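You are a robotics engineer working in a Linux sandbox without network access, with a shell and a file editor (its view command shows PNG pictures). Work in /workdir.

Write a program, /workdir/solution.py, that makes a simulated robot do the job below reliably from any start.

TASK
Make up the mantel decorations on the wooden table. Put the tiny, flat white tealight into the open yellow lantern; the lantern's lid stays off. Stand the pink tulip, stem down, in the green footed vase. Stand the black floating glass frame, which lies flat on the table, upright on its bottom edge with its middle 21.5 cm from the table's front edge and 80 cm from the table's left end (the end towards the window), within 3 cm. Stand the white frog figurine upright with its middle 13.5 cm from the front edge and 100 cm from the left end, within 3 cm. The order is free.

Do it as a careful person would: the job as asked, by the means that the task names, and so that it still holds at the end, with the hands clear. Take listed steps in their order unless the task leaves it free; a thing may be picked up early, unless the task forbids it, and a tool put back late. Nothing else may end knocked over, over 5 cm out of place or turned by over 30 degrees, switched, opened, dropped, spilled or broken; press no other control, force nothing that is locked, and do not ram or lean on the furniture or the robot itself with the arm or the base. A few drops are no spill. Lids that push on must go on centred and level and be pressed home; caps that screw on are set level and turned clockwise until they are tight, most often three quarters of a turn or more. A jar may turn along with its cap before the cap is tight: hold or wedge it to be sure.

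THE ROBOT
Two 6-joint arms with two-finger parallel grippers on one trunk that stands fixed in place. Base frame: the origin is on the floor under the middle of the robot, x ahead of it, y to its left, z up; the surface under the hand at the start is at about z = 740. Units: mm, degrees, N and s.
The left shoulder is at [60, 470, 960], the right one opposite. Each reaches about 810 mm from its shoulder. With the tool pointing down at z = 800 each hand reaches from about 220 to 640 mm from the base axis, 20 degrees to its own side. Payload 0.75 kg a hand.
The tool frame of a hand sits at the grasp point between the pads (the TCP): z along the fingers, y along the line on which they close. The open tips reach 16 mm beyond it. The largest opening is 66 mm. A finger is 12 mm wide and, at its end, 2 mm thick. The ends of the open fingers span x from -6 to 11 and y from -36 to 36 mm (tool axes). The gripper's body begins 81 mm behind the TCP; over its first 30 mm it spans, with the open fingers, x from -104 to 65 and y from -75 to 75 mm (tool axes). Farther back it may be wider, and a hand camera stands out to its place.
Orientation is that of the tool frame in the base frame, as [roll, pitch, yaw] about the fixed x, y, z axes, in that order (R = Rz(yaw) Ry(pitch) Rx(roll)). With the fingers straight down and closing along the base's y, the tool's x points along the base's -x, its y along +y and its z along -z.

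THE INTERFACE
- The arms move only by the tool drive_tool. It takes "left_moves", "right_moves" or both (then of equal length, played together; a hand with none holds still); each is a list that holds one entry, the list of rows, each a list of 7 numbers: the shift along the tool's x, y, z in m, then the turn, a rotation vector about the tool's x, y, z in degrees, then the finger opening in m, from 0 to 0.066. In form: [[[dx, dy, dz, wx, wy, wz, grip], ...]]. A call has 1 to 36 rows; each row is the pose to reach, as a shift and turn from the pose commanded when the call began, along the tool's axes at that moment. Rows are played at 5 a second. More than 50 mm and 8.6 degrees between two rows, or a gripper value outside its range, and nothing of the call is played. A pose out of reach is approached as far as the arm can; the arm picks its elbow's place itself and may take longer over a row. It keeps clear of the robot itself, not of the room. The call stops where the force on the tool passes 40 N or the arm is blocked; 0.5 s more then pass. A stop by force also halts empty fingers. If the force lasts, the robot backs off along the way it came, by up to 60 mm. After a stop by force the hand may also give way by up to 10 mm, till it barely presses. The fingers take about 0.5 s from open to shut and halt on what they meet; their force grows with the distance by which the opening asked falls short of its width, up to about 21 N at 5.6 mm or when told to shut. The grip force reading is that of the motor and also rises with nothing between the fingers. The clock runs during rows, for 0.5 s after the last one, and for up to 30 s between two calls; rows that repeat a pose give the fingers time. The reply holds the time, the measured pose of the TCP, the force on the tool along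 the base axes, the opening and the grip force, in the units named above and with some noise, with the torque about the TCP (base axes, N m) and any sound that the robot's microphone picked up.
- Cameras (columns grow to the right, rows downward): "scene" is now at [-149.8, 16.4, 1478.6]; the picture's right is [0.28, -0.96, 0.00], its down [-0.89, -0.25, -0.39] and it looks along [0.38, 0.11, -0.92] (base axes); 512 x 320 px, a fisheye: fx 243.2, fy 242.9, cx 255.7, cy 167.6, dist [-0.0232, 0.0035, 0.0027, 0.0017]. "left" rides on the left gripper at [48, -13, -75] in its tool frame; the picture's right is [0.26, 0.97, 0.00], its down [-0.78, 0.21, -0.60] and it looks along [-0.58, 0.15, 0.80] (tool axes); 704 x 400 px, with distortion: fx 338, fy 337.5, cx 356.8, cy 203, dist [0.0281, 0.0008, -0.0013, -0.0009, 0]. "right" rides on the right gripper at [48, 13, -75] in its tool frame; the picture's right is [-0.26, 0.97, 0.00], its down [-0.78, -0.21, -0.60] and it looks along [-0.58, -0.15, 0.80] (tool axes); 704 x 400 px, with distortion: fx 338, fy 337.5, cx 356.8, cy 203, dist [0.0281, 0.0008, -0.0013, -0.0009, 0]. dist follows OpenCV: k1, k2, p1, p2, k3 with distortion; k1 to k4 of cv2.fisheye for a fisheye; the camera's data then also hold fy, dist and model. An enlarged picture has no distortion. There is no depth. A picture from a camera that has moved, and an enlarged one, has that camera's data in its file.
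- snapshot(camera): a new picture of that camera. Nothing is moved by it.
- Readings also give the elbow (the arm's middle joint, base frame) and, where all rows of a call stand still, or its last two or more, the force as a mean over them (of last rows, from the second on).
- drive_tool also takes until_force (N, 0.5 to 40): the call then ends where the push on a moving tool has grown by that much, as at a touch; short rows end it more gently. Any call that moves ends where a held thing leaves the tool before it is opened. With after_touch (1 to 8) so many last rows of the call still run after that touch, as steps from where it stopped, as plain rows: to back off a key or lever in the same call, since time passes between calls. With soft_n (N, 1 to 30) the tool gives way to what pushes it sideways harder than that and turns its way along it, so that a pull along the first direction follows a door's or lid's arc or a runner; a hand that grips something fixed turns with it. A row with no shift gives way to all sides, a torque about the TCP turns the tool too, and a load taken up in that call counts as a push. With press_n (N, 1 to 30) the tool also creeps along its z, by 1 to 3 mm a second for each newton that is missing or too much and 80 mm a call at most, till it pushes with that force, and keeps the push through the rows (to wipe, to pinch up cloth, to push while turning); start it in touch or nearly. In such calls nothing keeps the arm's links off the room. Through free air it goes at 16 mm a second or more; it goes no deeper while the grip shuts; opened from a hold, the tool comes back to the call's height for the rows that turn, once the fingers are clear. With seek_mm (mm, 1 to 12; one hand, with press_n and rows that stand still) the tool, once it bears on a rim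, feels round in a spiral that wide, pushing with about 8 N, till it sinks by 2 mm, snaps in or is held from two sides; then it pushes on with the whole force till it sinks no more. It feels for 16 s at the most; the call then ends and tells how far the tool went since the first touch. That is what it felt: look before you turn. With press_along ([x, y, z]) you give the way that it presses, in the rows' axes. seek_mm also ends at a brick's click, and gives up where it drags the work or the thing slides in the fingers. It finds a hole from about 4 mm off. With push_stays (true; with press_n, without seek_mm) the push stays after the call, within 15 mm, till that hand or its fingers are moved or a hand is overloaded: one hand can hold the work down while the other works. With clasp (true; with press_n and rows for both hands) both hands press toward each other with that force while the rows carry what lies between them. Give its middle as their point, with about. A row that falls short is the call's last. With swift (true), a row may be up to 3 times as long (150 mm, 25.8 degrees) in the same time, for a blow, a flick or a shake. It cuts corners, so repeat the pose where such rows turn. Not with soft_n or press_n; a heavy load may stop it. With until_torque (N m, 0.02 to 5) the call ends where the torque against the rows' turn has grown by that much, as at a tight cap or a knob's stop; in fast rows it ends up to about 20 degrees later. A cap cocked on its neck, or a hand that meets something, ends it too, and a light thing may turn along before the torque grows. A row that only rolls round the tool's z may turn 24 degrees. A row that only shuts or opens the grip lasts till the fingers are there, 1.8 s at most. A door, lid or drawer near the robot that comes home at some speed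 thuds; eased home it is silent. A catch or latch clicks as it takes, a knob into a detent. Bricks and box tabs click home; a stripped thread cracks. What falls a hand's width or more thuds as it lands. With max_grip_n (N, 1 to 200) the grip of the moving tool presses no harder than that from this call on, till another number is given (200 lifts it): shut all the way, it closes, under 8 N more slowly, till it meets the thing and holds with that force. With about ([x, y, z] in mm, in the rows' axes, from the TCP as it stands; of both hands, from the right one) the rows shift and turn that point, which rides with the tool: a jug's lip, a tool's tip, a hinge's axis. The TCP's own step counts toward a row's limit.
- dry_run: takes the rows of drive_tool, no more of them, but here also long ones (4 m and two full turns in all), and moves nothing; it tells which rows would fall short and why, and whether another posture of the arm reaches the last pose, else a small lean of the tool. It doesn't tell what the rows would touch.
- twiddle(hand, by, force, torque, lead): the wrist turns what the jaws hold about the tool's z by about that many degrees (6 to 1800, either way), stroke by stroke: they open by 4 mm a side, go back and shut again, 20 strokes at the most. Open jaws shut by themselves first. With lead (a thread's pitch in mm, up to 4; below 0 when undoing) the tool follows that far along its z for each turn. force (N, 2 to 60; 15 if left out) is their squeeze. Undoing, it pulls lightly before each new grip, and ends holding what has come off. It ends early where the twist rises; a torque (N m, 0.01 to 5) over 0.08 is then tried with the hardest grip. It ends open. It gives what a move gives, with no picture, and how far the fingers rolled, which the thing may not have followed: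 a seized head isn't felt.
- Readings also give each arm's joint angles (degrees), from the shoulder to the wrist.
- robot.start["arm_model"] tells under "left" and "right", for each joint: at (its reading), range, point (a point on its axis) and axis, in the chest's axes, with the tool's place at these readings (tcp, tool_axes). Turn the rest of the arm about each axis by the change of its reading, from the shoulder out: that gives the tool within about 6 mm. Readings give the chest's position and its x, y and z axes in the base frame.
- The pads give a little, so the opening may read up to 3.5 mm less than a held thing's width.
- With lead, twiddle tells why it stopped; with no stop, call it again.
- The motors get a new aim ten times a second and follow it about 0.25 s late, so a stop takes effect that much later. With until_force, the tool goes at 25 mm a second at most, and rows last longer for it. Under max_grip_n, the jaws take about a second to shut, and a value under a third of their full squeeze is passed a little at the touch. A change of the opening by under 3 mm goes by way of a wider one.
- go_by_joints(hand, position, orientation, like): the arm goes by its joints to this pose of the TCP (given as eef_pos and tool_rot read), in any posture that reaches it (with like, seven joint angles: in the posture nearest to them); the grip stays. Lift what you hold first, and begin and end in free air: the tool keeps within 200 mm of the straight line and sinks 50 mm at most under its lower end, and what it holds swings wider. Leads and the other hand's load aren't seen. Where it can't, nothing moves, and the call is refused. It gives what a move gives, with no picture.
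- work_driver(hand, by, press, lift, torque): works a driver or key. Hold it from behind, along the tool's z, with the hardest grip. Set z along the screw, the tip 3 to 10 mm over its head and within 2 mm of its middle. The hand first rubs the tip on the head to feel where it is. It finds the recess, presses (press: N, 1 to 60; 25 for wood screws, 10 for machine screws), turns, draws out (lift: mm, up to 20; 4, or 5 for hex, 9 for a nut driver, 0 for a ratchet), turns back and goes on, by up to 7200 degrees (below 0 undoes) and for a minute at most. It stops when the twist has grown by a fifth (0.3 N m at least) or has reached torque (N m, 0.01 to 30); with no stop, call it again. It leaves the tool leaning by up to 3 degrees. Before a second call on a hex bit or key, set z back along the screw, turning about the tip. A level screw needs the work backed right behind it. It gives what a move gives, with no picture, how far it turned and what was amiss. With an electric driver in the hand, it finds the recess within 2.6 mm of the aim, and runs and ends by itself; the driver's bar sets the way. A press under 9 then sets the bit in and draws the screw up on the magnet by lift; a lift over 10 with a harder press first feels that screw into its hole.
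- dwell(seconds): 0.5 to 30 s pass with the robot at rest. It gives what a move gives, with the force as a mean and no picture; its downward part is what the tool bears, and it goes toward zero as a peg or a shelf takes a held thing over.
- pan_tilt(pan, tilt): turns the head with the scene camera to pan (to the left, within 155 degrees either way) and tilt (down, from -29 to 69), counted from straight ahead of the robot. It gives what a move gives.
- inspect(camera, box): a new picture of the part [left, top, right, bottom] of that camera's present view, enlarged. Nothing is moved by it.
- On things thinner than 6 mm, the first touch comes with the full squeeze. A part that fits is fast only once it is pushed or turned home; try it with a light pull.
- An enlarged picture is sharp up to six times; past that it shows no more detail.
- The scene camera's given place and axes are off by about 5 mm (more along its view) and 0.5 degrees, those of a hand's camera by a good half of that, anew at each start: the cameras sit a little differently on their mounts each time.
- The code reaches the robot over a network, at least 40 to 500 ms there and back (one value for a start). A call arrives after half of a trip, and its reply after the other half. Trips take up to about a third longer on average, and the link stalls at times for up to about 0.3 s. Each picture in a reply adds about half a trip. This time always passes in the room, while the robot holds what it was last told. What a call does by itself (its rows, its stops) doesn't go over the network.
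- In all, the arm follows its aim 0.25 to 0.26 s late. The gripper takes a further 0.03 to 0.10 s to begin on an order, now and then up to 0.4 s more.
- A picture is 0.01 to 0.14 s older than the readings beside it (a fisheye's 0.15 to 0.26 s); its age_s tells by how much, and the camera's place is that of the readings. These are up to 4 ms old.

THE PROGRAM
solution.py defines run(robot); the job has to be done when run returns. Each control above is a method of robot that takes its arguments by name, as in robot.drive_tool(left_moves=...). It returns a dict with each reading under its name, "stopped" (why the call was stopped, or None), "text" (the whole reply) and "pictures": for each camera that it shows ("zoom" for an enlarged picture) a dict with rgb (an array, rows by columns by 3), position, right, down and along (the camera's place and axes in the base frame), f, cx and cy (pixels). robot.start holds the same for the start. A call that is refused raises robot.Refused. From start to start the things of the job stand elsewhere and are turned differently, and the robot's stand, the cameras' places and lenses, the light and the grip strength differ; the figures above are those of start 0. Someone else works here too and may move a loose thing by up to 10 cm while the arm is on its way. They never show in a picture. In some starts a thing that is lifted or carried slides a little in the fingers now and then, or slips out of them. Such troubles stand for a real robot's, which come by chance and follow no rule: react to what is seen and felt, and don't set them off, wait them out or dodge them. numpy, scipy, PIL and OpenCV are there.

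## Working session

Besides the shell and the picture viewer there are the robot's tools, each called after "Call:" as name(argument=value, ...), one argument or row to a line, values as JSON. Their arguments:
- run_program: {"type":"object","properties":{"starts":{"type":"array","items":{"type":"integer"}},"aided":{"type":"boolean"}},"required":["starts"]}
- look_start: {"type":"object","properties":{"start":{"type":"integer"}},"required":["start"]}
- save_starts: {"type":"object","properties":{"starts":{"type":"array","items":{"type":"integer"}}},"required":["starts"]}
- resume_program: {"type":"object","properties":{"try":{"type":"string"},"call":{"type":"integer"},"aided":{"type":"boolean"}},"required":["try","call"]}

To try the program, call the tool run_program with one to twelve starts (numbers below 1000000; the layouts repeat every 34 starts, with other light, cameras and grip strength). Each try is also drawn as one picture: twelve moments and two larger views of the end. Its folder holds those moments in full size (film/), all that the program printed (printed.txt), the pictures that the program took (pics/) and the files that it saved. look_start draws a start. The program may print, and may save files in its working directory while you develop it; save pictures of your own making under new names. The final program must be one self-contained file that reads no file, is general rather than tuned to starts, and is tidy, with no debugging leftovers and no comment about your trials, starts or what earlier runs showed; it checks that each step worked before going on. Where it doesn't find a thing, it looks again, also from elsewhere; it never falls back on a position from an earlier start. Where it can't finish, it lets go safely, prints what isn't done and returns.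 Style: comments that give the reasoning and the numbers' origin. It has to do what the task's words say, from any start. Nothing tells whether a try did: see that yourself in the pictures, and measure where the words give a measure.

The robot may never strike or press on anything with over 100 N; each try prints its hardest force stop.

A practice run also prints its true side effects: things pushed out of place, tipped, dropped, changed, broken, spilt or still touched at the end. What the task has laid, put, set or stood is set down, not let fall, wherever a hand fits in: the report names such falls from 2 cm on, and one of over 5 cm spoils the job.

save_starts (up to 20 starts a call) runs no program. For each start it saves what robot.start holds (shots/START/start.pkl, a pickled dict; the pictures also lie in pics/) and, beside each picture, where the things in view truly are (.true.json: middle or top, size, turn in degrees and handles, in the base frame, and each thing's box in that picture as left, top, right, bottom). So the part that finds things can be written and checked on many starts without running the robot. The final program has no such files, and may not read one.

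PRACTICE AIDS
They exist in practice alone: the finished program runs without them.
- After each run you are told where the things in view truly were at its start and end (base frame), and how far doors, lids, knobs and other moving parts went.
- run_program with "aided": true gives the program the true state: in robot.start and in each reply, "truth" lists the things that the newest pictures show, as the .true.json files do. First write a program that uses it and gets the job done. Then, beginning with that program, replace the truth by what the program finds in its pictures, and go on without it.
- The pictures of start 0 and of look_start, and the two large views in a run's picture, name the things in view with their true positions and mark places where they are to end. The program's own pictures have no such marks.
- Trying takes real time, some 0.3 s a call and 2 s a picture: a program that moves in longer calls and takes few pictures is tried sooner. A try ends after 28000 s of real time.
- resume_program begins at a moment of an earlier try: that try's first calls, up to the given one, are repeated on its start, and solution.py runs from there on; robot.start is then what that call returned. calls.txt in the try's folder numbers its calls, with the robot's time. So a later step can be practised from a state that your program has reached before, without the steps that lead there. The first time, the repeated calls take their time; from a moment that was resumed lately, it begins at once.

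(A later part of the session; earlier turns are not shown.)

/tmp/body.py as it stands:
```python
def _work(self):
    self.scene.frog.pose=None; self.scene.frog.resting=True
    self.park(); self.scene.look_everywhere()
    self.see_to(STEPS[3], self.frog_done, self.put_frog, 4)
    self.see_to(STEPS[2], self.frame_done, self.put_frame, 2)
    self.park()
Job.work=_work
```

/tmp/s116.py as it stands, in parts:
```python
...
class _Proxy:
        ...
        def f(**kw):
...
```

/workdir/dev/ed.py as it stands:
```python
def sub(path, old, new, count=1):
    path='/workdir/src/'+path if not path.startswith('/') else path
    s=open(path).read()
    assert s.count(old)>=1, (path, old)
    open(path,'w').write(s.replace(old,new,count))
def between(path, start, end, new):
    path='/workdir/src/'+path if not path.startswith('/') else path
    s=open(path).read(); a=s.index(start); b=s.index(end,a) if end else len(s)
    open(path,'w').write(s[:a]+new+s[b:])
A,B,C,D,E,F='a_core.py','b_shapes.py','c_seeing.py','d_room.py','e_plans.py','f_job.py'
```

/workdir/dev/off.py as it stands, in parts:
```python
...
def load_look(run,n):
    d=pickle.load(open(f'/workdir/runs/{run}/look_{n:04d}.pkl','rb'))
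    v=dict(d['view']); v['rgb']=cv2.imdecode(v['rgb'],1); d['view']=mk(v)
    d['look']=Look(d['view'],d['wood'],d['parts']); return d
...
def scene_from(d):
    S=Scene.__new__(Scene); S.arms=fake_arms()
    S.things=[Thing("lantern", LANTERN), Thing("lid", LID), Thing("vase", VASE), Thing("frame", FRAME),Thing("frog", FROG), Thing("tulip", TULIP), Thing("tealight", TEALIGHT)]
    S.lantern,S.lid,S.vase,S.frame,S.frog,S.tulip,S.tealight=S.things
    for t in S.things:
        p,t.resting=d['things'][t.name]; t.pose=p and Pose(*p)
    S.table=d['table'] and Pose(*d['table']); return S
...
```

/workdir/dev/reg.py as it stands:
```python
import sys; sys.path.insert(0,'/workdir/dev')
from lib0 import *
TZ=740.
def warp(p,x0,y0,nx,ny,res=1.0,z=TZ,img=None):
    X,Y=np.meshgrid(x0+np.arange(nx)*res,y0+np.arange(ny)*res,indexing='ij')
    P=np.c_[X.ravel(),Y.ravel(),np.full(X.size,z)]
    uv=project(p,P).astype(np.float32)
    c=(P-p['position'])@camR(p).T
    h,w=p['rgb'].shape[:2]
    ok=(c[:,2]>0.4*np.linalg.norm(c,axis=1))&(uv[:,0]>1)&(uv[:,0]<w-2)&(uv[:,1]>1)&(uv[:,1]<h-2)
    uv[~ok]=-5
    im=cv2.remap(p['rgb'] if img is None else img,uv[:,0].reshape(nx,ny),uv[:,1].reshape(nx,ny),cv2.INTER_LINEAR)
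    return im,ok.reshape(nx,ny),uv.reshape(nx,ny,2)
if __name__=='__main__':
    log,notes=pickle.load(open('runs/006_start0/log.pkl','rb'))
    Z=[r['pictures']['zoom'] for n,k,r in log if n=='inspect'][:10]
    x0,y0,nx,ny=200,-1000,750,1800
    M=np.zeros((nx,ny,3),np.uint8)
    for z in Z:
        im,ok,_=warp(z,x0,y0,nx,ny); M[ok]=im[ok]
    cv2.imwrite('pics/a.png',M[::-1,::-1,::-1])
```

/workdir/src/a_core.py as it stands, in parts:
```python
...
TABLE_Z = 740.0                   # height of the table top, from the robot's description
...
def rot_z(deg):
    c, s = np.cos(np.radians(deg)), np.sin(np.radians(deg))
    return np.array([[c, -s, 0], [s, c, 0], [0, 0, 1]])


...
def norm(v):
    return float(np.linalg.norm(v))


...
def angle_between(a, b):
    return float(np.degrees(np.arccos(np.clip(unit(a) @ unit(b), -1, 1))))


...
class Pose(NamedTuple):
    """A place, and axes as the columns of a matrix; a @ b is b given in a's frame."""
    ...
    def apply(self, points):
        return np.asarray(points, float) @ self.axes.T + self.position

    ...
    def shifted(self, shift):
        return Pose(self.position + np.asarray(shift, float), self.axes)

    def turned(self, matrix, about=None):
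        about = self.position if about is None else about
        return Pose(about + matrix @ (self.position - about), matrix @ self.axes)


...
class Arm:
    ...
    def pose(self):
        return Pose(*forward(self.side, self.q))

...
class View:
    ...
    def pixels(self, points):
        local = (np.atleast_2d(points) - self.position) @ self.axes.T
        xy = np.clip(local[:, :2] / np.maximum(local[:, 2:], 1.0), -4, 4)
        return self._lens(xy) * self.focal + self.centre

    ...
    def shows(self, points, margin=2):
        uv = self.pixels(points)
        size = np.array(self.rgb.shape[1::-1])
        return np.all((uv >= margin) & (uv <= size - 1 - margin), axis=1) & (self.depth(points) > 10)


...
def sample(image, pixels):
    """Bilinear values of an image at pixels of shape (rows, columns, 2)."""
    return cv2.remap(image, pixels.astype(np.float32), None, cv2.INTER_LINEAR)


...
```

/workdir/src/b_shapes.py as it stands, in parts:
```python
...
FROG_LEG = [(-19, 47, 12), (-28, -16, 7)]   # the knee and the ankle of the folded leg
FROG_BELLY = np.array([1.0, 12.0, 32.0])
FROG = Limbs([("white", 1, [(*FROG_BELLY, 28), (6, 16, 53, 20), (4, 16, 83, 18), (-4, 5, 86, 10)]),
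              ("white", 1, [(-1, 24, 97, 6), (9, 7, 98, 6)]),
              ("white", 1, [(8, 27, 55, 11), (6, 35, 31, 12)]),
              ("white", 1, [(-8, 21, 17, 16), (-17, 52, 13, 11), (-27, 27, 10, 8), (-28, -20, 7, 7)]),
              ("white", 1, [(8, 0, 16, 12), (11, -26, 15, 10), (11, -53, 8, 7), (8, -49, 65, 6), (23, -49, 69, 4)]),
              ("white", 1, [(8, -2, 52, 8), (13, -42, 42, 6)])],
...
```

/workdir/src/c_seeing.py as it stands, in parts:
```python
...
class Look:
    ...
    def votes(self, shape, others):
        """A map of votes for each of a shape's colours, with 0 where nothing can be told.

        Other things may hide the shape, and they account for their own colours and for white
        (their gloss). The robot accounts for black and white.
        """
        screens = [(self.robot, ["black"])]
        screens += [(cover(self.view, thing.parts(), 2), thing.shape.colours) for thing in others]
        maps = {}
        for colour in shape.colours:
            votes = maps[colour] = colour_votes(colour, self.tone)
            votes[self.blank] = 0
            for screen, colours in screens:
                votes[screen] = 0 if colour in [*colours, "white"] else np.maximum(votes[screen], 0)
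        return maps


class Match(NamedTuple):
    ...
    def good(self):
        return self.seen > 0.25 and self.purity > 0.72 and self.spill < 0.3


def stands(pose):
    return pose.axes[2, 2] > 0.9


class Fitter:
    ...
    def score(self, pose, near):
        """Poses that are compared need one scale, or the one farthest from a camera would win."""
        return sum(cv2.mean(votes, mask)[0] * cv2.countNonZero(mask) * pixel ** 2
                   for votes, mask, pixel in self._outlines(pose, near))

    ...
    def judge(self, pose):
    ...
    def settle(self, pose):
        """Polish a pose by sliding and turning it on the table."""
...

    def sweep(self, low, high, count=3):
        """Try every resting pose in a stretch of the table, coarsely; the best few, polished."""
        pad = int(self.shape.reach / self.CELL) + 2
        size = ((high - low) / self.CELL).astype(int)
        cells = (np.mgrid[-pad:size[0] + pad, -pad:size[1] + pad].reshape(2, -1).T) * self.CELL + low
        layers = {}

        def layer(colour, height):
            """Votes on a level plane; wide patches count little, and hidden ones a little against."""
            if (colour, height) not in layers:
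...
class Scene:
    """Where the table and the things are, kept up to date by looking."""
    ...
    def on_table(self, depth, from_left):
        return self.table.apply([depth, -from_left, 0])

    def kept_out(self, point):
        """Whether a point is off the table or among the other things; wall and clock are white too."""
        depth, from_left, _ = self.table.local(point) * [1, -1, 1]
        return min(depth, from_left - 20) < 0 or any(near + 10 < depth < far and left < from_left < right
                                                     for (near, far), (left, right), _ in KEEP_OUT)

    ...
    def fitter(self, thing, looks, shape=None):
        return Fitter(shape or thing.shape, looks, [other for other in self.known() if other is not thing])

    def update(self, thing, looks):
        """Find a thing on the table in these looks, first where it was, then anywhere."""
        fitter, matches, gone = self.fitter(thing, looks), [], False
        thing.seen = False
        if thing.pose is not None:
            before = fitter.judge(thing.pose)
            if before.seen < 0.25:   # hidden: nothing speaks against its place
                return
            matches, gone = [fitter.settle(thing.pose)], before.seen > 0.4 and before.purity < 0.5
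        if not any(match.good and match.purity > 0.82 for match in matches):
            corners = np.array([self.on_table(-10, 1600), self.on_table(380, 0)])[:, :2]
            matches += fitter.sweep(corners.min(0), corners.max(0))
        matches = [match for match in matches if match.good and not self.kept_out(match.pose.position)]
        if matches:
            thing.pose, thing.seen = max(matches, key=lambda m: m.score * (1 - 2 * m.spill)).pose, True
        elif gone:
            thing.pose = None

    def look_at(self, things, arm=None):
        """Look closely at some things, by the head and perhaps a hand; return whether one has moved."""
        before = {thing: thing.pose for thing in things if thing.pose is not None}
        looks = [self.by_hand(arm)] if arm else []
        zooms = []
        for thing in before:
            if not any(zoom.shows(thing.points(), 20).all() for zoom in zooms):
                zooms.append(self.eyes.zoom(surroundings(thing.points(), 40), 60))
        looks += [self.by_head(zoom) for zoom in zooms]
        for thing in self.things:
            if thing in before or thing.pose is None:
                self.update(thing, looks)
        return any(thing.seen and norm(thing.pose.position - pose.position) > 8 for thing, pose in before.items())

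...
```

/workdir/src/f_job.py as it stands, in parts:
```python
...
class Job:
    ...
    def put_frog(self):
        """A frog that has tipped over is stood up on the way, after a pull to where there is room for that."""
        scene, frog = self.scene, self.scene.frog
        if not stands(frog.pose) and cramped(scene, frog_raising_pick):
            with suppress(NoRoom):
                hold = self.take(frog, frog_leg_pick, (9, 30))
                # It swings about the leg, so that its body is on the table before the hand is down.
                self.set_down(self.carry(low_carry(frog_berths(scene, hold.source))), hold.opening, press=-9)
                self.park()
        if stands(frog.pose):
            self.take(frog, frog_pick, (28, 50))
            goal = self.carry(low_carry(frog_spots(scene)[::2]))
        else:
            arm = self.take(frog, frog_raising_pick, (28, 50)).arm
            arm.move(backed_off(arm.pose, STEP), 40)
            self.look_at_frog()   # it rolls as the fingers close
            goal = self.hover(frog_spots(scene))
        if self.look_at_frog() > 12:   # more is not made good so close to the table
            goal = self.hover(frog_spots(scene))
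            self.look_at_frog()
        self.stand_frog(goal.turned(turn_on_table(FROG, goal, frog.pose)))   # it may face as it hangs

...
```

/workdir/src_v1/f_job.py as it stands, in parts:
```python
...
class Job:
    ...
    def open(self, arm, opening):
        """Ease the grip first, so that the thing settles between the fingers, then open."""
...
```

View /workdir/pics/v1.png

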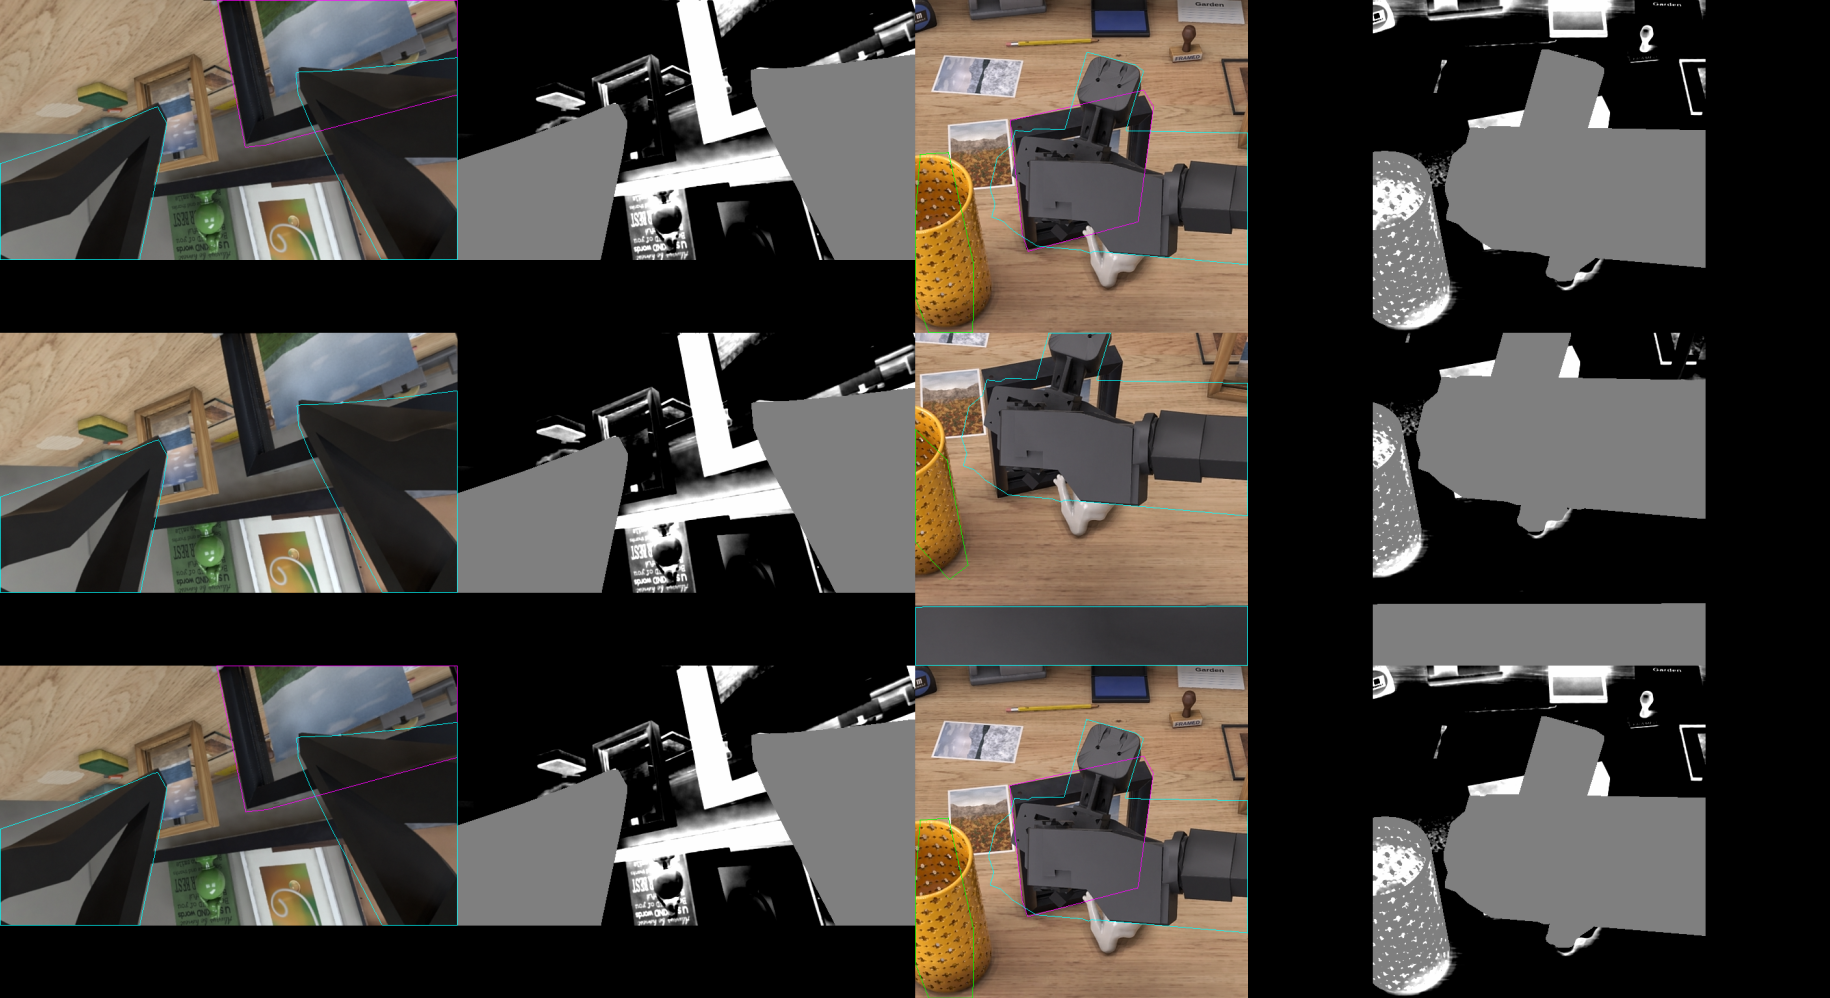

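```bash
cd /workdir && cat dev/reg2.py; cp -r src /tmp/src_before; python - <<'E'
exec(open('/workdir/dev/ed.py').read())
sub(C,'''        Other things may hide the shape, and they account for their own colours and for white
        (their gloss). The robot accounts for black and white.
        """
        screens = [(self.robot, ["black"])]
''','''        The robot and other things may hide the shape. They account for their own colours, and
        for white and black (their gloss and shade).
        """
        screens = [(self.robot, [])]
''')
sub(C,'''colour in [*colours, "white"] else''','''colour in [*colours, "white", "black"] else''')
sub(C,'''        return self.seen > 0.25 and self.purity > 0.72 and self.spill < 0.3
''','''        return self.seen > 0.25 and self.purity > 0.72 and self.spill < 0.3

    @property
    def merit(self):
        """A patch that is larger than the thing gives a high score too."""
        return self.score * max(0, 1 - 2 * self.spill)
''')
between(C,'''        fitter, matches, gone = self.fitter(thing, looks), [], False
''','''    def look_at(self''','''        fitter, matches, before = self.fitter(thing, looks), [], None
        thing.seen = False
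        if thing.pose is not None:
            before = fitter.judge(thing.pose)
            if before.seen <= 0.25:   # hidden: nothing speaks against its place
                return
            matches = [fitter.settle(thing.pose)]
        if not any(match.good and match.purity > 0.82 for match in matches):
            corners = np.array([self.on_table(-10, 1600), self.on_table(380, 0)])[:, :2]
            matches += [match for match in fitter.sweep(corners.min(0), corners.max(0))
                        if before is None or match.merit > before.merit]
        matches = [match for match in matches if match.good and not self.kept_out(match.pose.position)]
        if matches:
            thing.pose, thing.seen = max(matches, key=lambda match: match.merit).pose, True
        elif before and before.seen > 0.4 and before.purity < 0.5:
            thing.pose = None

''')
sub(F,'frog_leg_pick, (9, 30))','frog_leg_pick, (6, 30))')
E
```

```text
import sys,time; sys.path.insert(0,'/workdir/dev')
from reg import *
from scipy.optimize import least_squares
def feat(im,ok):
    g=np.log(im.astype(np.float32).mean(2)+8); m=ok.astype(np.float32)
    b=lambda s:cv2.GaussianBlur(g*m,(0,0),s)/(cv2.GaussianBlur(m,(0,0),s)+1e-4)
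    d=(b(0.9)-b(4))*m
    return d/np.sqrt(cv2.GaussianBlur(d*d,(0,0),6)+0.008**2)
def moved(p,x):
    q=dict(p); D=vr(x[3:]); q['position']=p['position']+x[:3]
    for k in('right','down','along'): q[k]=D@p[k]
    return q
def register(p,F,x0,y0,verbose=False):
    nx,ny=F.shape
    free=(cv2.erode((p['rgb'].max(2)>75).astype(np.uint8),np.ones((7,7)))*255).astype(np.uint8)
    x=np.zeros(6)
    for it,(S,H,tol) in enumerate([(60,20,4),(12,16,2.),(4,14,1.2)]):
        q=moved(p,x)
        im,ok,uv=warp(q,x0,y0,nx,ny); ok&=cv2.remap(free,uv[...,0],uv[...,1],cv2.INTER_NEAREST)>0
        G=feat(im,ok); okb=cv2.blur(ok.astype(np.float32),(2*H+1,2*H+1))
        A=[];B=[];C=[]
        for i in range(H,nx-H,H):
            for j in range(H,ny-H,H):
                if okb[i,j]<0.9: continue
                a,b=max(i-H-S,0),max(j-H-S,0)
                c=cv2.matchTemplate(F[a:i+H+S+1,b:j+H+S+1],G[i-H:i+H+1,j-H:j+H+1],cv2.TM_CCOEFF_NORMED)
                _,m,_,(v,u)=cv2.minMaxLoc(c)
                if m<0.45 or u==0 or v==0 or u==c.shape[0]-1 or v==c.shape[1]-1: continue
                du=0.5*(c[u-1,v]-c[u+1,v])/(c[u-1,v]-2*m+c[u+1,v]-1e-9); dv=0.5*(c[u,v-1]-c[u,v+1])/(c[u,v-1]-2*m+c[u,v+1]-1e-9)
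                A.append([x0+a+u+H+du,y0+b+v+H+dv,TZ]); B.append([x0+i,y0+j,TZ]); C.append(m)
        A=np.array(A);B=np.array(B)
        if len(A)<8: return None,0,0
        Hm,inl=cv2.findHomography(B[:,:2],A[:,:2],cv2.RANSAC,tol,maxIters=3000)
        inl=inl.ravel()>0
        rays=(B-q['position'])@camR(q).T
        def res(x):
            c=moved(p,x); d=rays[inl]@camR(c); P=c['position']+d*((TZ-c['position'][2])/d[:,2])[:,None]
            return np.r_[(P-A[inl])[:,:2].ravel(),x[:3]/30,x[3:]/10]
        s=least_squares(res,x,loss='soft_l1',f_scale=0.5); x=s.x
        if verbose: print('   ',len(A),inl.sum(),np.round(np.sqrt(np.mean(s.fun**2)),2),np.round(x,1))
    register.last=(rays[inl],A[inl])
    return x,inl.sum(),np.sqrt(np.mean(s.fun**2))
def build(log):
    Z=[r['pictures']['zoom'] for n,k,r in log if n=='inspect'][:10]
    x0,y0,nx,ny=180,-900,750,1750
    M=np.zeros((nx,ny,3),np.uint8); OK=np.zeros((nx,ny),bool)
    for z in Z:
        im,ok,_=warp(z,x0,y0,nx,ny); M[ok]=im[ok]; OK|=ok
    return feat(M,OK),x0,y0
if __name__=='__main__':
  for run in sys.argv[1:]:
    log,notes=pickle.load(open(run+'/log.pkl','rb'))
    F,x0,y0=build(log); out=[]
    for i,(n,k,r) in enumerate(log):
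        if n in('drive_tool','go_by_joints'): last=r
        if n=='snapshot' and k['camera']!='scene':
            s=k['camera']; p=r['pictures'][s]; t=time.time()
            x,m,e=register(p,F,x0,y0)
            if x is None: print(s,'fail'); continue
            tcp=np.array(last[s+'_eef_pos']); dt=p['position']+x[:3]+vr(x[3:])@(tcp-p['position'])-tcp
            R=rpy(last[s+'_tool_rot'])
            print(s,np.round(getq(last,s)),'n',m,'e %.2f'%e,'dTCP',np.round(dt,1),'rot',np.round(x[3:],1),'in tool',np.round(R.T@x[3:],1),'%.1fs'%(time.time()-t))
            out.append((s,last,p,x,m,e,register.last))
    pickle.dump((out,[r['pictures']['zoom'] for n,k,r in log if n=='inspect'][0]),open(run+'/reg.pkl','wb'))
```

```bash
cd /workdir && cat > dev/upd.py <<'E'
# replays Scene.update on saved looks; prints where the result is far from the truth, and keeps the fit statistics
exec(open('/workdir/dev/off.py').read())
NAMES={'tealight':'tealight','lantern':'ceramic lantern','vase':'footed vase','tulip':'silk tulip','frame':'floating frame','frog':'frog figurine'}
def mid(th,p): return p.apply([0,0,49.5]) if th.name=='frog' else p.apply([-105,-1,0]) if th.name=='tulip' else p.position
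def groups(run):
    ns=sorted(int(f[-8:-4]) for f in glob.glob(f'/workdir/runs/{run}/look_*')); cur=[]; last=None
    for n in ns:
        d=load_look(run,n); d['n']=n
        if not d['table']: continue
        key=pickle.dumps((d['things'],d['arms']))
        if cur and key!=last: yield cur; cur=[]
        cur.append(d); last=key
    if cur: yield cur
if __name__=='__main__':
  which=sys.argv[1].split(','); out=[]
  for run in sys.argv[2:]:
    for ds in groups(run):
        S=scene_from(ds[0]); looks=[d['look'] for d in ds]
        for th in S.things:
            t=ds[-1]['truth'].get(NAMES.get(th.name))
            if th.name not in which or not t or not th.resting: continue
            if not any(d['cam']=='scene' and d['view'].shows(np.array(t['centre']),40)[0] for d in ds): continue
            S.update(th,looks)
            if th.pose is None: print(run,ds[0]['n'],th.name,'NONE',flush=True); continue
            e=norm((mid(th,th.pose)-t['centre'])[:2]); m=S.fitter(th,looks).judge(th.pose)
            if th.seen: out.append((run,ds[0]['n'],th.name,e,t['tilt'],*m[1:]))
            if e>9: print(run,ds[0]['n'],th.name,'seen' if th.seen else 'hidden','err %.0f'%e,'tilt',t['tilt'],np.round(m[1:],2).tolist(),flush=True)
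  pickle.dump(out,open('/tmp/upd_%s.pkl'%sys.argv[1],'wb')); print('done',len(out))
E
R="058_start243 056_start243 054_start235 053_start227 052_start228 051_start233 042_start217 042_start219 041_start220 039_start202 039_start206 039_start213"
(OMP_NUM_THREADS=1 python dev/upd.py frame $R > /tmp/u1.txt 2>&1 &) ; OMP_NUM_THREADS=1 python dev/upd.py frog $R > /tmp/u2.txt 2>&1; sleep 30; cat /tmp/u1.txt; echo; cat /tmp/u2.txt
```

```text
058_start243 49 frame hidden err 202 tilt 0 [-344.33, 0.03, 0.12, 0.01]
058_start243 52 frame hidden err 124 tilt 0 [-1317.08, 0.2, 0.29, 0.0]
058_start243 76 frame hidden err 201 tilt 0 [-312.19, 0.04, 0.17, 0.01]
058_start243 82 frame hidden err 206 tilt 0 [-145.6, 0.02, 0.28, 0.01]
041_start220 226 frame seen err 9 tilt 90 [20239.04, 1.0, 0.9, 0.05]
041_start220 287 frame seen err 9 tilt 90 [16873.69, 1.0, 0.91, 0.04]
041_start220 288 frame seen err 9 tilt 90 [16864.67, 1.0, 0.91, 0.04]
041_start220 291 frame seen err 9 tilt 90 [20010.9, 1.0, 0.91, 0.05]
done 197

058_start243 13 frog seen err 20 tilt 116 [3575.89, 0.7, 0.89, 0.16]
058_start243 14 frog seen err 18 tilt 116 [2974.0, 0.64, 0.89, 0.16]
058_start243 15 frog seen err 18 tilt 116 [2973.45, 0.64, 0.89, 0.16]
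058_start243 18 frog seen err 29 tilt 116 [5261.73, 0.76, 0.84, 0.2]
058_start243 21 frog seen err 28 tilt 116 [5786.33, 0.78, 0.85, 0.18]
058_start243 24 frog seen err 31 tilt 116 [3183.32, 0.68, 0.85, 0.08]
058_start243 35 frog seen err 31 tilt 116 [3816.55, 0.68, 0.85, 0.1]
058_start243 36 frog seen err 34 tilt 116 [3079.02, 0.66, 0.89, 0.09]
058_start243 37 frog seen err 34 tilt 116 [3104.36, 0.67, 0.89, 0.11]
058_start243 40 frog seen err 34 tilt 116 [3030.63, 0.66, 0.9, 0.12]
058_start243 46 frog seen err 37 tilt 116 [1329.65, 0.37, 0.94, 0.06]
058_start243 49 frog seen err 39 tilt 116 [1315.33, 0.38, 0.93, 0.03]
058_start243 52 frog seen err 41 tilt 116 [1322.04, 0.41, 0.93, 0.03]
058_start243 56 frog seen err 38 tilt 116 [7391.05, 0.98, 0.88, 0.18]
058_start243 60 frog seen err 34 tilt 116 [6790.08, 0.77, 0.85, 0.18]
058_start243 63 frog seen err 33 tilt 116 [3312.03, 0.72, 0.88, 0.1]
058_start243 66 frog seen err 33 tilt 116 [2964.11, 0.66, 0.89, 0.14]
058_start243 73 frog hidden err 34 tilt 116 [1004.38, 0.22, 0.93, 0.19]
058_start243 76 frog hidden err 34 tilt 116 [983.02, 0.24, 0.92, 0.2]
058_start243 82 frog hidden err 34 tilt 116 [138.62, 0.03, 0.68, 0.3]
058_start243 85 frog hidden err 34 tilt 116 [-5.18, 0.01, 0.47, 0.03]
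058_start243 92 frog hidden err 34 tilt 116 [1199.91, 0.22, 0.96, 0.15]
058_start243 97 frog seen err 40 tilt 116 [2779.86, 0.6, 0.99, 0.11]
058_start243 100 frog seen err 33 tilt 116 [3069.86, 0.62, 0.95, 0.13]
058_start243 103 frog hidden err 33 tilt 116 [0.0, 0.0, 0.5, 0.0]
058_start243 115 frog seen err 33 tilt 116 [3799.95, 0.68, 0.86, 0.08]
058_start243 118 frog seen err 34 tilt 116 [3004.99, 0.66, 0.88, 0.09]
058_start243 125 frog seen err 38 tilt 116 [1205.46, 0.37, 0.9, 0.02]
058_start243 128 frog seen err 39 tilt 116 [1225.84, 0.36, 0.93, 0.05]
058_start243 131 frog seen err 42 tilt 116 [1244.93, 0.37, 0.93, 0.03]
058_start243 135 frog seen err 34 tilt 116 [5835.81, 0.76, 0.85, 0.19]
058_start243 138 frog seen err 35 tilt 116 [5895.09, 0.78, 0.83, 0.13]
058_start243 151 frog seen err 33 tilt 116 [3945.01, 0.71, 0.89, 0.14]
058_start243 152 frog seen err 34 tilt 116 [3087.8, 0.69, 0.89, 0.1]
058_start243 153 frog seen err 34 tilt 116 [3089.95, 0.69, 0.89, 0.1]
058_start243 156 frog seen err 33 tilt 116 [2791.55, 0.6, 0.89, 0.11]
058_start243 163 frog seen err 37 tilt 116 [1322.52, 0.38, 0.93, 0.06]
058_start243 166 frog seen err 41 tilt 116 [1345.09, 0.42, 0.92, 0.02]
058_start243 170 frog hidden err 37 tilt 116 [0.0, 0.0, 0.5, 0.22]
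058_start243 174 frog hidden err 37 tilt 116 [878.2, 0.2, 0.89, 0.14]
058_start243 181 frog seen err 35 tilt 116 [2588.65, 0.66, 0.97, 0.23]
done 186
```

```bash
cd /workdir && python - <<'E'
import pickle,numpy as np
o=pickle.load(open('/tmp/upd_frog.pkl','rb'))
for name,sel in (('standing',lambda r:r[3]<9 and r[4]<20),('lying',lambda r:r[3]<9 and r[4]>20),('wrong',lambda r:r[3]>=9)):
    a=np.array([r[3:] for r in o if sel(r)])
    print(name,len(a)); 
    for k,n in ((0,'err'),(3,'seen'),(4,'purity'),(5,'spill')): print('  ',n,np.round(np.percentile(a[:,k],[0,5,25,50,75,95,100]),2))
    print('   pur-spill',np.round(np.percentile(a[:,4]-a[:,5],[0,5,25,50,75,95,100]),2))
E
```

```text
standing 113
   err [1.47 1.98 3.81 5.41 7.05 7.59 7.88]
   seen [0.89 0.93 1.   1.   1.   1.   1.  ]
   purity [0.88 0.9  0.96 0.96 0.97 0.98 0.98]
   spill [0.   0.   0.   0.   0.   0.01 0.01]
   pur-spill [0.88 0.9  0.96 0.96 0.97 0.97 0.98]
lying 40
   err [3.28 3.41 3.78 4.31 5.18 6.   6.25]
   seen [0.6  0.83 0.99 1.   1.   1.   1.  ]
   purity [0.91 0.94 0.96 0.97 0.97 0.99 0.99]
   spill [0.   0.   0.   0.01 0.01 0.01 0.01]
   pur-spill [0.9  0.94 0.96 0.96 0.97 0.99 0.99]
wrong 33
   err [18.36 19.49 32.72 33.99 36.92 40.87 42.38]
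   seen [0.36 0.37 0.6  0.66 0.7  0.78 0.98]
   purity [0.83 0.85 0.88 0.89 0.93 0.96 0.99]
   spill [0.02 0.03 0.08 0.11 0.16 0.19 0.23]
   pur-spill [0.64 0.67 0.74 0.78 0.87 0.9  0.9 ]
```

```bash
cd /workdir && python - <<'E'
exec(open('/workdir/dev/ed.py').read())
sub(C,'''    def sweep(self, low, high, count=3):
''','''    def tumble(self, match):
        """For a thing that may be propped up on another: a clean fit in any attitude, else the given one."""
        middle = match.pose.apply(self.shape.middle)
        sight = middle - self.sources[-1][0].position
        poses = [match.pose.turned(axes, middle) for axes in Rotation.random(2000, 0).as_matrix()]   # 12 degrees apart
        poses = [pose.shifted(sight * (TABLE_Z - pose.apply(self.shape.points)[:, 2].min()) / sight[2])
                 for pose in poses]
        fits = [self.settle(pose) for pose in sorted(poses, key=lambda pose: -self.score(pose, middle))[:20]]
        return max([match] + [fit for fit in fits if fit.good and fit.spill < 0.025], key=lambda fit: fit.merit)

    def sweep(self, low, high, count=3):
''')
sub(C,'''            thing.pose, thing.seen = max(matches, key=lambda match: match.merit).pose, True
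''','''            best = max(matches, key=lambda match: match.merit)
            if thing is self.frog and best.spill > 0.05:   # its true outline leaves 0.01
                best = fitter.tumble(best)
            thing.pose, thing.seen = best.pose, True
''')
E
time OMP_NUM_THREADS=1 python dev/upd.py frog 058_start243 057_start243; python - <<'E'
import pickle,numpy as np
for r in pickle.load(open('/tmp/upd_frog.pkl','rb')):
    if r[4]==116 and r[3]<9: print(r[:2],np.round(r[3:],2).tolist())
E
```

```text
058_start243 13 frog seen err 20 tilt 116 [3575.89, 0.7, 0.89, 0.16]
058_start243 15 frog seen err 10 tilt 116 [3534.96, 0.7, 0.94, 0.0]
058_start243 24 frog seen err 28 tilt 116 [3045.55, 0.73, 0.84, 0.02]
058_start243 35 frog seen err 31 tilt 116 [3816.55, 0.68, 0.85, 0.1]
058_start243 36 frog seen err 34 tilt 116 [3079.02, 0.66, 0.89, 0.09]
058_start243 37 frog seen err 34 tilt 116 [3104.36, 0.67, 0.89, 0.11]
058_start243 40 frog seen err 34 tilt 116 [3030.63, 0.66, 0.9, 0.12]
058_start243 46 frog seen err 29 tilt 116 [1439.14, 0.33, 0.98, 0.0]
058_start243 49 frog seen err 39 tilt 116 [1315.33, 0.38, 0.93, 0.03]
058_start243 52 frog seen err 41 tilt 116 [1322.04, 0.41, 0.93, 0.03]
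058_start243 56 frog seen err 38 tilt 116 [7391.05, 0.98, 0.88, 0.18]
058_start243 60 frog seen err 34 tilt 116 [6790.08, 0.77, 0.85, 0.18]
058_start243 63 frog seen err 33 tilt 116 [3312.03, 0.72, 0.88, 0.1]
058_start243 66 frog seen err 33 tilt 116 [2964.11, 0.66, 0.89, 0.14]
058_start243 73 frog hidden err 34 tilt 116 [1004.38, 0.22, 0.93, 0.19]
058_start243 76 frog hidden err 34 tilt 116 [983.02, 0.24, 0.92, 0.2]
058_start243 82 frog hidden err 34 tilt 116 [138.62, 0.03, 0.68, 0.3]
058_start243 85 frog hidden err 34 tilt 116 [-5.18, 0.01, 0.47, 0.03]
058_start243 92 frog hidden err 34 tilt 116 [1199.91, 0.22, 0.96, 0.15]
058_start243 97 frog seen err 40 tilt 116 [2779.86, 0.6, 0.99, 0.11]
058_start243 100 frog seen err 33 tilt 116 [3069.86, 0.62, 0.95, 0.13]
058_start243 103 frog hidden err 33 tilt 116 [0.0, 0.0, 0.5, 0.0]
058_start243 115 frog seen err 31 tilt 116 [3507.21, 0.72, 0.84, 0.02]
058_start243 118 frog seen err 34 tilt 116 [3004.99, 0.66, 0.88, 0.09]
058_start243 125 frog seen err 38 tilt 116 [1205.46, 0.37, 0.9, 0.02]
058_start243 128 frog seen err 43 tilt 116 [1245.16, 0.41, 0.91, 0.01]
058_start243 131 frog seen err 42 tilt 116 [1244.93, 0.37, 0.93, 0.03]
058_start243 135 frog seen err 34 tilt 116 [5835.81, 0.76, 0.85, 0.19]
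058_start243 138 frog seen err 35 tilt 116 [5895.09, 0.78, 0.83, 0.13]
058_start243 151 frog seen err 33 tilt 116 [3945.01, 0.71, 0.89, 0.14]
058_start243 152 frog seen err 34 tilt 116 [3087.8, 0.69, 0.89, 0.1]
058_start243 153 frog seen err 34 tilt 116 [3089.95, 0.69, 0.89, 0.1]
058_start243 156 frog seen err 33 tilt 116 [2791.55, 0.6, 0.89, 0.11]
058_start243 163 frog seen err 48 tilt 116 [1339.25, 0.5, 0.95, 0.01]
058_start243 166 frog seen err 41 tilt 116 [1345.09, 0.42, 0.92, 0.02]
058_start243 170 frog hidden err 37 tilt 116 [0.0, 0.0, 0.5, 0.22]
058_start243 174 frog hidden err 37 tilt 116 [878.2, 0.2, 0.89, 0.14]
058_start243 181 frog seen err 35 tilt 116 [2588.65, 0.66, 0.97, 0.23]
057_start243 13 frog seen err 30 tilt 116 [3922.71, 0.96, 0.87, 0.02]
057_start243 18 frog seen err 32 tilt 116 [2846.09, 0.68, 0.84, 0.02]
057_start243 36 frog seen err 10 tilt 116 [3407.41, 0.64, 0.93, 0.0]
057_start243 37 frog seen err 10 tilt 116 [3369.95, 0.66, 0.92, 0.0]
057_start243 43 frog hidden err 298 tilt 116 [2666.54, 0.92, 0.87, 0.06]
057_start243 57 frog hidden err 297 tilt 116 [3847.1, 0.9, 0.88, 0.08]
057_start243 62 frog seen err 9 tilt 116 [3503.52, 0.7, 0.94, 0.0]
057_start243 65 frog hidden err 285 tilt 116 [2226.91, 0.96, 0.83, 0.04]
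057_start243 79 frog hidden err 285 tilt 116 [3611.64, 0.96, 0.86, 0.07]
057_start243 84 frog hidden err 285 tilt 116 [2271.88, 0.95, 0.84, 0.05]
057_start243 90 frog hidden err 285 tilt 116 [2362.23, 0.95, 0.84, 0.11]
057_start243 97 frog hidden err 285 tilt 116 [2843.74, 0.95, 0.85, 0.18]
057_start243 102 frog hidden err 286 tilt 116 [3107.37, 0.94, 0.79, 0.14]
057_start243 105 frog hidden err 300 tilt 116 [3910.43, 0.89, 0.85, 0.11]
057_start243 120 frog hidden err 300 tilt 116 [3648.19, 0.89, 0.85, 0.07]
057_start243 122 frog hidden err 299 tilt 116 [2509.69, 0.88, 0.85, 0.05]
done 53
('058_start243', 14) [8.54, 116.0, 3548.03, 0.68, 0.95, 0.0]
('058_start243', 18) [3.38, 116.0, 6886.84, 0.92, 0.94, 0.01]
('058_start243', 21) [2.49, 116.0, 7215.9, 0.94, 0.94, 0.0]
('057_start243', 21) [8.68, 116.0, 3578.65, 0.7, 0.95, 0.0]
('057_start243', 24) [8.56, 116.0, 3449.8, 0.66, 0.93, 0.0]
('057_start243', 35) [7.62, 116.0, 4343.6, 0.69, 0.95, 0.0]
('057_start243', 40) [2.74, 116.0, 7141.51, 0.94, 0.95, 0.0]
real	2m13.206s
user	2m11.938s
sys	0m1.151s
```

```bash
cd /workdir && python - <<'E'
exec(open('/workdir/dev/ed.py').read())
between(C,'''    def tumble(self, match):
''','''    def sweep(self''','''    def tumble(self, match):
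        """For a frog that may be propped up on something: a clean fit in any attitude, else the given one."""
        view, maps = self.sources[-1]
        grid = match.pose.apply(FROG.middle) + np.mgrid[-80:81:4, -80:81:4, :1].reshape(3, -1).T
        middle = np.average(grid, 0, sample(maps["white"], view.pixels(grid)[None])[0].clip(1e-6))
        sight = middle - view.position
        poses = []
        for axes in Rotation.random(2000, 0).as_matrix():   # any attitude is within some 12 degrees of one
            pose = Pose(middle, axes) @ Pose(-FROG.middle)
            poses.append(pose.shifted(sight * (TABLE_Z - pose.apply(FROG.points)[:, 2].min()) / sight[2]))
        fits = [self.settle(pose) for pose in sorted(poses, key=lambda pose: -self.score(pose, middle))[:20]]
        clean = [fit for fit in fits if fit.seen > 0.6 and fit.purity > 0.9 and fit.spill < 0.025]
        return max([match, *clean], key=lambda fit: fit.merit)

''')
E
time OMP_NUM_THREADS=1 python dev/upd.py frog 058_start243 | grep -v hidden; python - <<'E'
import pickle,numpy as np
for r in pickle.load(open('/tmp/upd_frog.pkl','rb')):
    if r[4]==116 and r[3]<9: print(r[:2],np.round(r[3:],2).tolist())
E
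```

```text
058_start243 13 frog seen err 20 tilt 116 [3575.89, 0.7, 0.89, 0.16]
058_start243 14 frog seen err 18 tilt 116 [2974.0, 0.64, 0.89, 0.16]
058_start243 15 frog seen err 18 tilt 116 [2973.45, 0.64, 0.89, 0.16]
058_start243 18 frog seen err 29 tilt 116 [5261.73, 0.76, 0.84, 0.2]
058_start243 21 frog seen err 28 tilt 116 [5786.33, 0.78, 0.85, 0.18]
058_start243 24 frog seen err 31 tilt 116 [3183.32, 0.68, 0.85, 0.08]
058_start243 35 frog seen err 31 tilt 116 [3816.55, 0.68, 0.85, 0.1]
058_start243 36 frog seen err 34 tilt 116 [3079.02, 0.66, 0.89, 0.09]
058_start243 37 frog seen err 34 tilt 116 [3104.36, 0.67, 0.89, 0.11]
058_start243 40 frog seen err 34 tilt 116 [3030.63, 0.66, 0.9, 0.12]
058_start243 46 frog seen err 37 tilt 116 [1329.65, 0.37, 0.94, 0.06]
058_start243 49 frog seen err 39 tilt 116 [1315.33, 0.38, 0.93, 0.03]
058_start243 52 frog seen err 41 tilt 116 [1322.04, 0.41, 0.93, 0.03]
058_start243 56 frog seen err 38 tilt 116 [7391.05, 0.98, 0.88, 0.18]
058_start243 60 frog seen err 34 tilt 116 [6790.08, 0.77, 0.85, 0.18]
058_start243 63 frog seen err 33 tilt 116 [3312.03, 0.72, 0.88, 0.1]
058_start243 66 frog seen err 39 tilt 116 [3046.93, 0.73, 0.92, 0.02]
058_start243 97 frog seen err 40 tilt 116 [2779.86, 0.6, 0.99, 0.11]
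058_start243 100 frog seen err 16 tilt 116 [3443.12, 0.63, 0.93, 0.02]
058_start243 115 frog seen err 33 tilt 116 [3799.95, 0.68, 0.86, 0.08]
058_start243 118 frog seen err 38 tilt 116 [3048.05, 0.74, 0.93, 0.02]
058_start243 125 frog seen err 38 tilt 116 [1205.46, 0.37, 0.9, 0.02]
058_start243 128 frog seen err 39 tilt 116 [1225.84, 0.36, 0.93, 0.05]
058_start243 131 frog seen err 42 tilt 116 [1244.93, 0.37, 0.93, 0.03]
058_start243 135 frog seen err 34 tilt 116 [5835.81, 0.76, 0.85, 0.19]
058_start243 138 frog seen err 35 tilt 116 [5895.09, 0.78, 0.83, 0.13]
058_start243 151 frog seen err 33 tilt 116 [3945.01, 0.71, 0.89, 0.14]
058_start243 152 frog seen err 34 tilt 116 [3087.8, 0.69, 0.89, 0.1]
058_start243 153 frog seen err 34 tilt 116 [3089.95, 0.69, 0.89, 0.1]
058_start243 156 frog seen err 40 tilt 116 [2801.63, 0.66, 0.93, 0.02]
058_start243 163 frog seen err 37 tilt 116 [1322.52, 0.38, 0.93, 0.06]
058_start243 166 frog seen err 41 tilt 116 [1345.09, 0.42, 0.92, 0.02]
058_start243 181 frog seen err 35 tilt 116 [2588.65, 0.66, 0.97, 0.23]
done 44
real	1m39.176s
user	1m38.430s
sys	0m0.708s
```

```bash
cd /workdir && cat > /tmp/v.py <<'E'
__name__='x'
exec(open('/workdir/dev/upd.py').read())
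import time
print(FROG.middle)
COM=np.array([0.5,9,39])
G=[ds for ds in groups('058_start243') if ds[0]['n'] in (13,14,18,24,35,36,40,56,60,63,66,100,115,118,135,156)]
def tumble(self,match,N,K,jit):
    view, maps = self.sources[-1]
    grid = match.pose.apply(COM) + np.mgrid[-80:81:4, -80:81:4, :1].reshape(3, -1).T
    middle = np.average(grid, 0, sample(maps["white"], view.pixels(grid)[None])[0].clip(1e-6))
    sight = middle - view.position
    poses = []; rng=np.random.default_rng(0)
    for axes in Rotation.random(N, 0).as_matrix():
        pose = Pose(middle+rng.normal(0,jit,3), axes) @ Pose(-COM)
        poses.append(pose.shifted(sight * (TABLE_Z - pose.apply(FROG.points)[:, 2].min()) / sight[2]))
    fits = [self.settle(pose) for pose in sorted(poses, key=lambda pose: -self.score(pose, middle))[:K]]
    return max(fits,key=lambda f:f.merit)
for N,K,jit in ((2000,20,0),(6000,20,6)):
    t=time.time(); out=[]
    for ds in G:
        S=scene_from(ds[0]); F=S.fitter(S.frog,[d['look'] for d in ds])
        m=F.settle(S.frog.pose or Pose(np.array([366,-62,740.]),rot_z(-137)))
        b=tumble(F,m,N,K,jit)
        out.append('%d:%d/%.2f/%.2f'%(ds[0]['n'],angle_between(b.pose.axes[2],[46,-78,-43]),b.purity,b.spill))
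    print(N,K,jit,'%.1fs'%((time.time()-t)/len(G)),*out)
E
OMP_NUM_THREADS=1 python /tmp/v.py
```

```text
[ 1.1 -0.6 42.2]
2000 20 0 2.7s 13:147/0.88/0.05 14:83/0.85/0.02 18:0/0.94/0.00 24:27/0.83/0.01 35:146/0.88/0.05 36:154/0.86/0.02 40:72/0.93/0.04 56:1/0.96/0.01 60:2/0.97/0.01 63:10/0.93/0.00 66:71/0.91/0.03 100:20/0.93/0.02 115:153/0.85/0.02 118:72/0.93/0.04 135:0/0.96/0.02 156:69/0.92/0.02
6000 20 6 4.3s 13:0/0.95/0.00 14:1/0.95/0.00 18:0/0.95/0.00 24:4/0.96/0.02 35:0/0.95/0.00 36:0/0.95/0.00 40:72/0.93/0.05 56:1/0.96/0.01 60:2/0.97/0.01 63:3/0.96/0.00 66:7/0.96/0.01 100:13/0.93/0.04 115:3/0.95/0.00 118:71/0.93/0.04 135:1/0.96/0.01 156:68/0.92/0.03
```

```bash
cd /workdir && python - <<'E'
exec(open('/workdir/dev/ed.py').read())
between(C,'''    def tumble(self, match):
''','''    def sweep(self''','''    def tumble(self, match):
        """For a frog that may be propped up on something: a clean fit in any attitude, else the given one."""
        view, maps = self.sources[-1]
        grid = match.pose.apply(FROG_MASS) + np.mgrid[-80:81:4, -80:81:4, :1].reshape(3, -1).T
        middle = np.average(grid, 0, sample(maps["white"], view.pixels(grid)[None])[0].clip(1e-6))
        sight, rng, poses = middle - view.position, np.random.default_rng(0), []
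        for axes in Rotation.random(6000, 0).as_matrix():   # any attitude is within some 8 degrees of one
            pose = Pose(middle + rng.normal(0, 6, 3), axes) @ Pose(-FROG_MASS)   # a part may be hidden
            poses.append(pose.shifted(sight * (TABLE_Z - pose.apply(FROG.points)[:, 2].min()) / sight[2]))
        fits = [self.settle(pose) for pose in sorted(poses, key=lambda pose: -self.score(pose, middle))[:20]]
        clean = [fit for fit in fits if fit.seen > 0.5 and fit.purity > 0.93 and fit.spill < 0.025]
        return max([match, *clean], key=lambda fit: fit.merit)

''')
sub(B,'''FROG_BELLY = np.array([1.0, 12.0, 32.0])
''','''FROG_BELLY = np.array([1.0, 12.0, 32.0])
FROG_MASS = np.array([0.5, 9.0, 39.0])      # the middle of its volume
''')
E
sed -i 's/self.put_frog, 4)/self.put_frog, 6)/' /tmp/body.py; python dev/resume.py 056_start243 297 /tmp/body.py
```

```text
(no output)
```

Call:
resume_program(
  try="055_start243",
  call=274,
  aided=true,
)

```text
start 243: the program ran to its end; ended at 541 s after 93 calls; force stops 0; side effects: white frog tipped; white frog was dropped, not set down; frog figurine was let fall 27 cm into its place; picture: runs/059_start243/film.png
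truly, at the start (base frame, mm): tealight middle [265.0, 432.0, 748.0], turned 107.0 degrees; ceramic lantern middle [317.0, 167.0, 848.0], turned 164.0 degrees; silk tulip middle [366.0, 309.0, 751.0], turned -90.0 degrees; footed vase middle [391.0, 494.0, 828.0], turned -35.0 degrees; floating frame middle [354.0, -130.0, 755.0], turned 90.0 degrees; framing table top [525.0, -100.0, 740.0], turned -90.0 degrees; frog figurine middle [419.0, -322.0, 790.0], turned -90.0 degrees; top rail middle [580.0, -350.0, 957.0], turned 78.0 degrees; glazed beach photo middle [580.0, -350.0, 853.0], turned 78.0 degrees; flameless candle middle [530.0, 320.0, 791.0], turned -90.0 degrees
truly, at the end (base frame, mm): tealight middle [317.0, 169.0, 753.0], turned 73.0 degrees; ceramic lantern middle [317.0, 167.0, 848.0], turned 164.0 degrees; silk tulip middle [379.0, 511.0, 896.0], turned -128.0 degrees; footed vase middle [391.0, 494.0, 828.0], turned -35.0 degrees; floating frame middle [421.0, -9.0, 854.0], turned 105.0 degrees; framing table top [525.0, -100.0, 740.0], turned -90.0 degrees; frog figurine middle [384.0, -71.0, 780.0], turned 17.0 degrees
Putting the frog at its place: no hand has room to take the frog to its place.
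Putting the frog at its place: no hand has room to take the frog to its place.
Putting the frog at its place: no hand has room to take the frog to its place.
Putting the frog at its place: no hand has room to take the frog to its place.
Putting the frog at its place: no hand has room to take the frog to its place.
Putting the frog at its place: no hand has room to take the frog to its place.
Not done: putting the tealight into the lantern; the tulip into the vase; the frog at its place.
```

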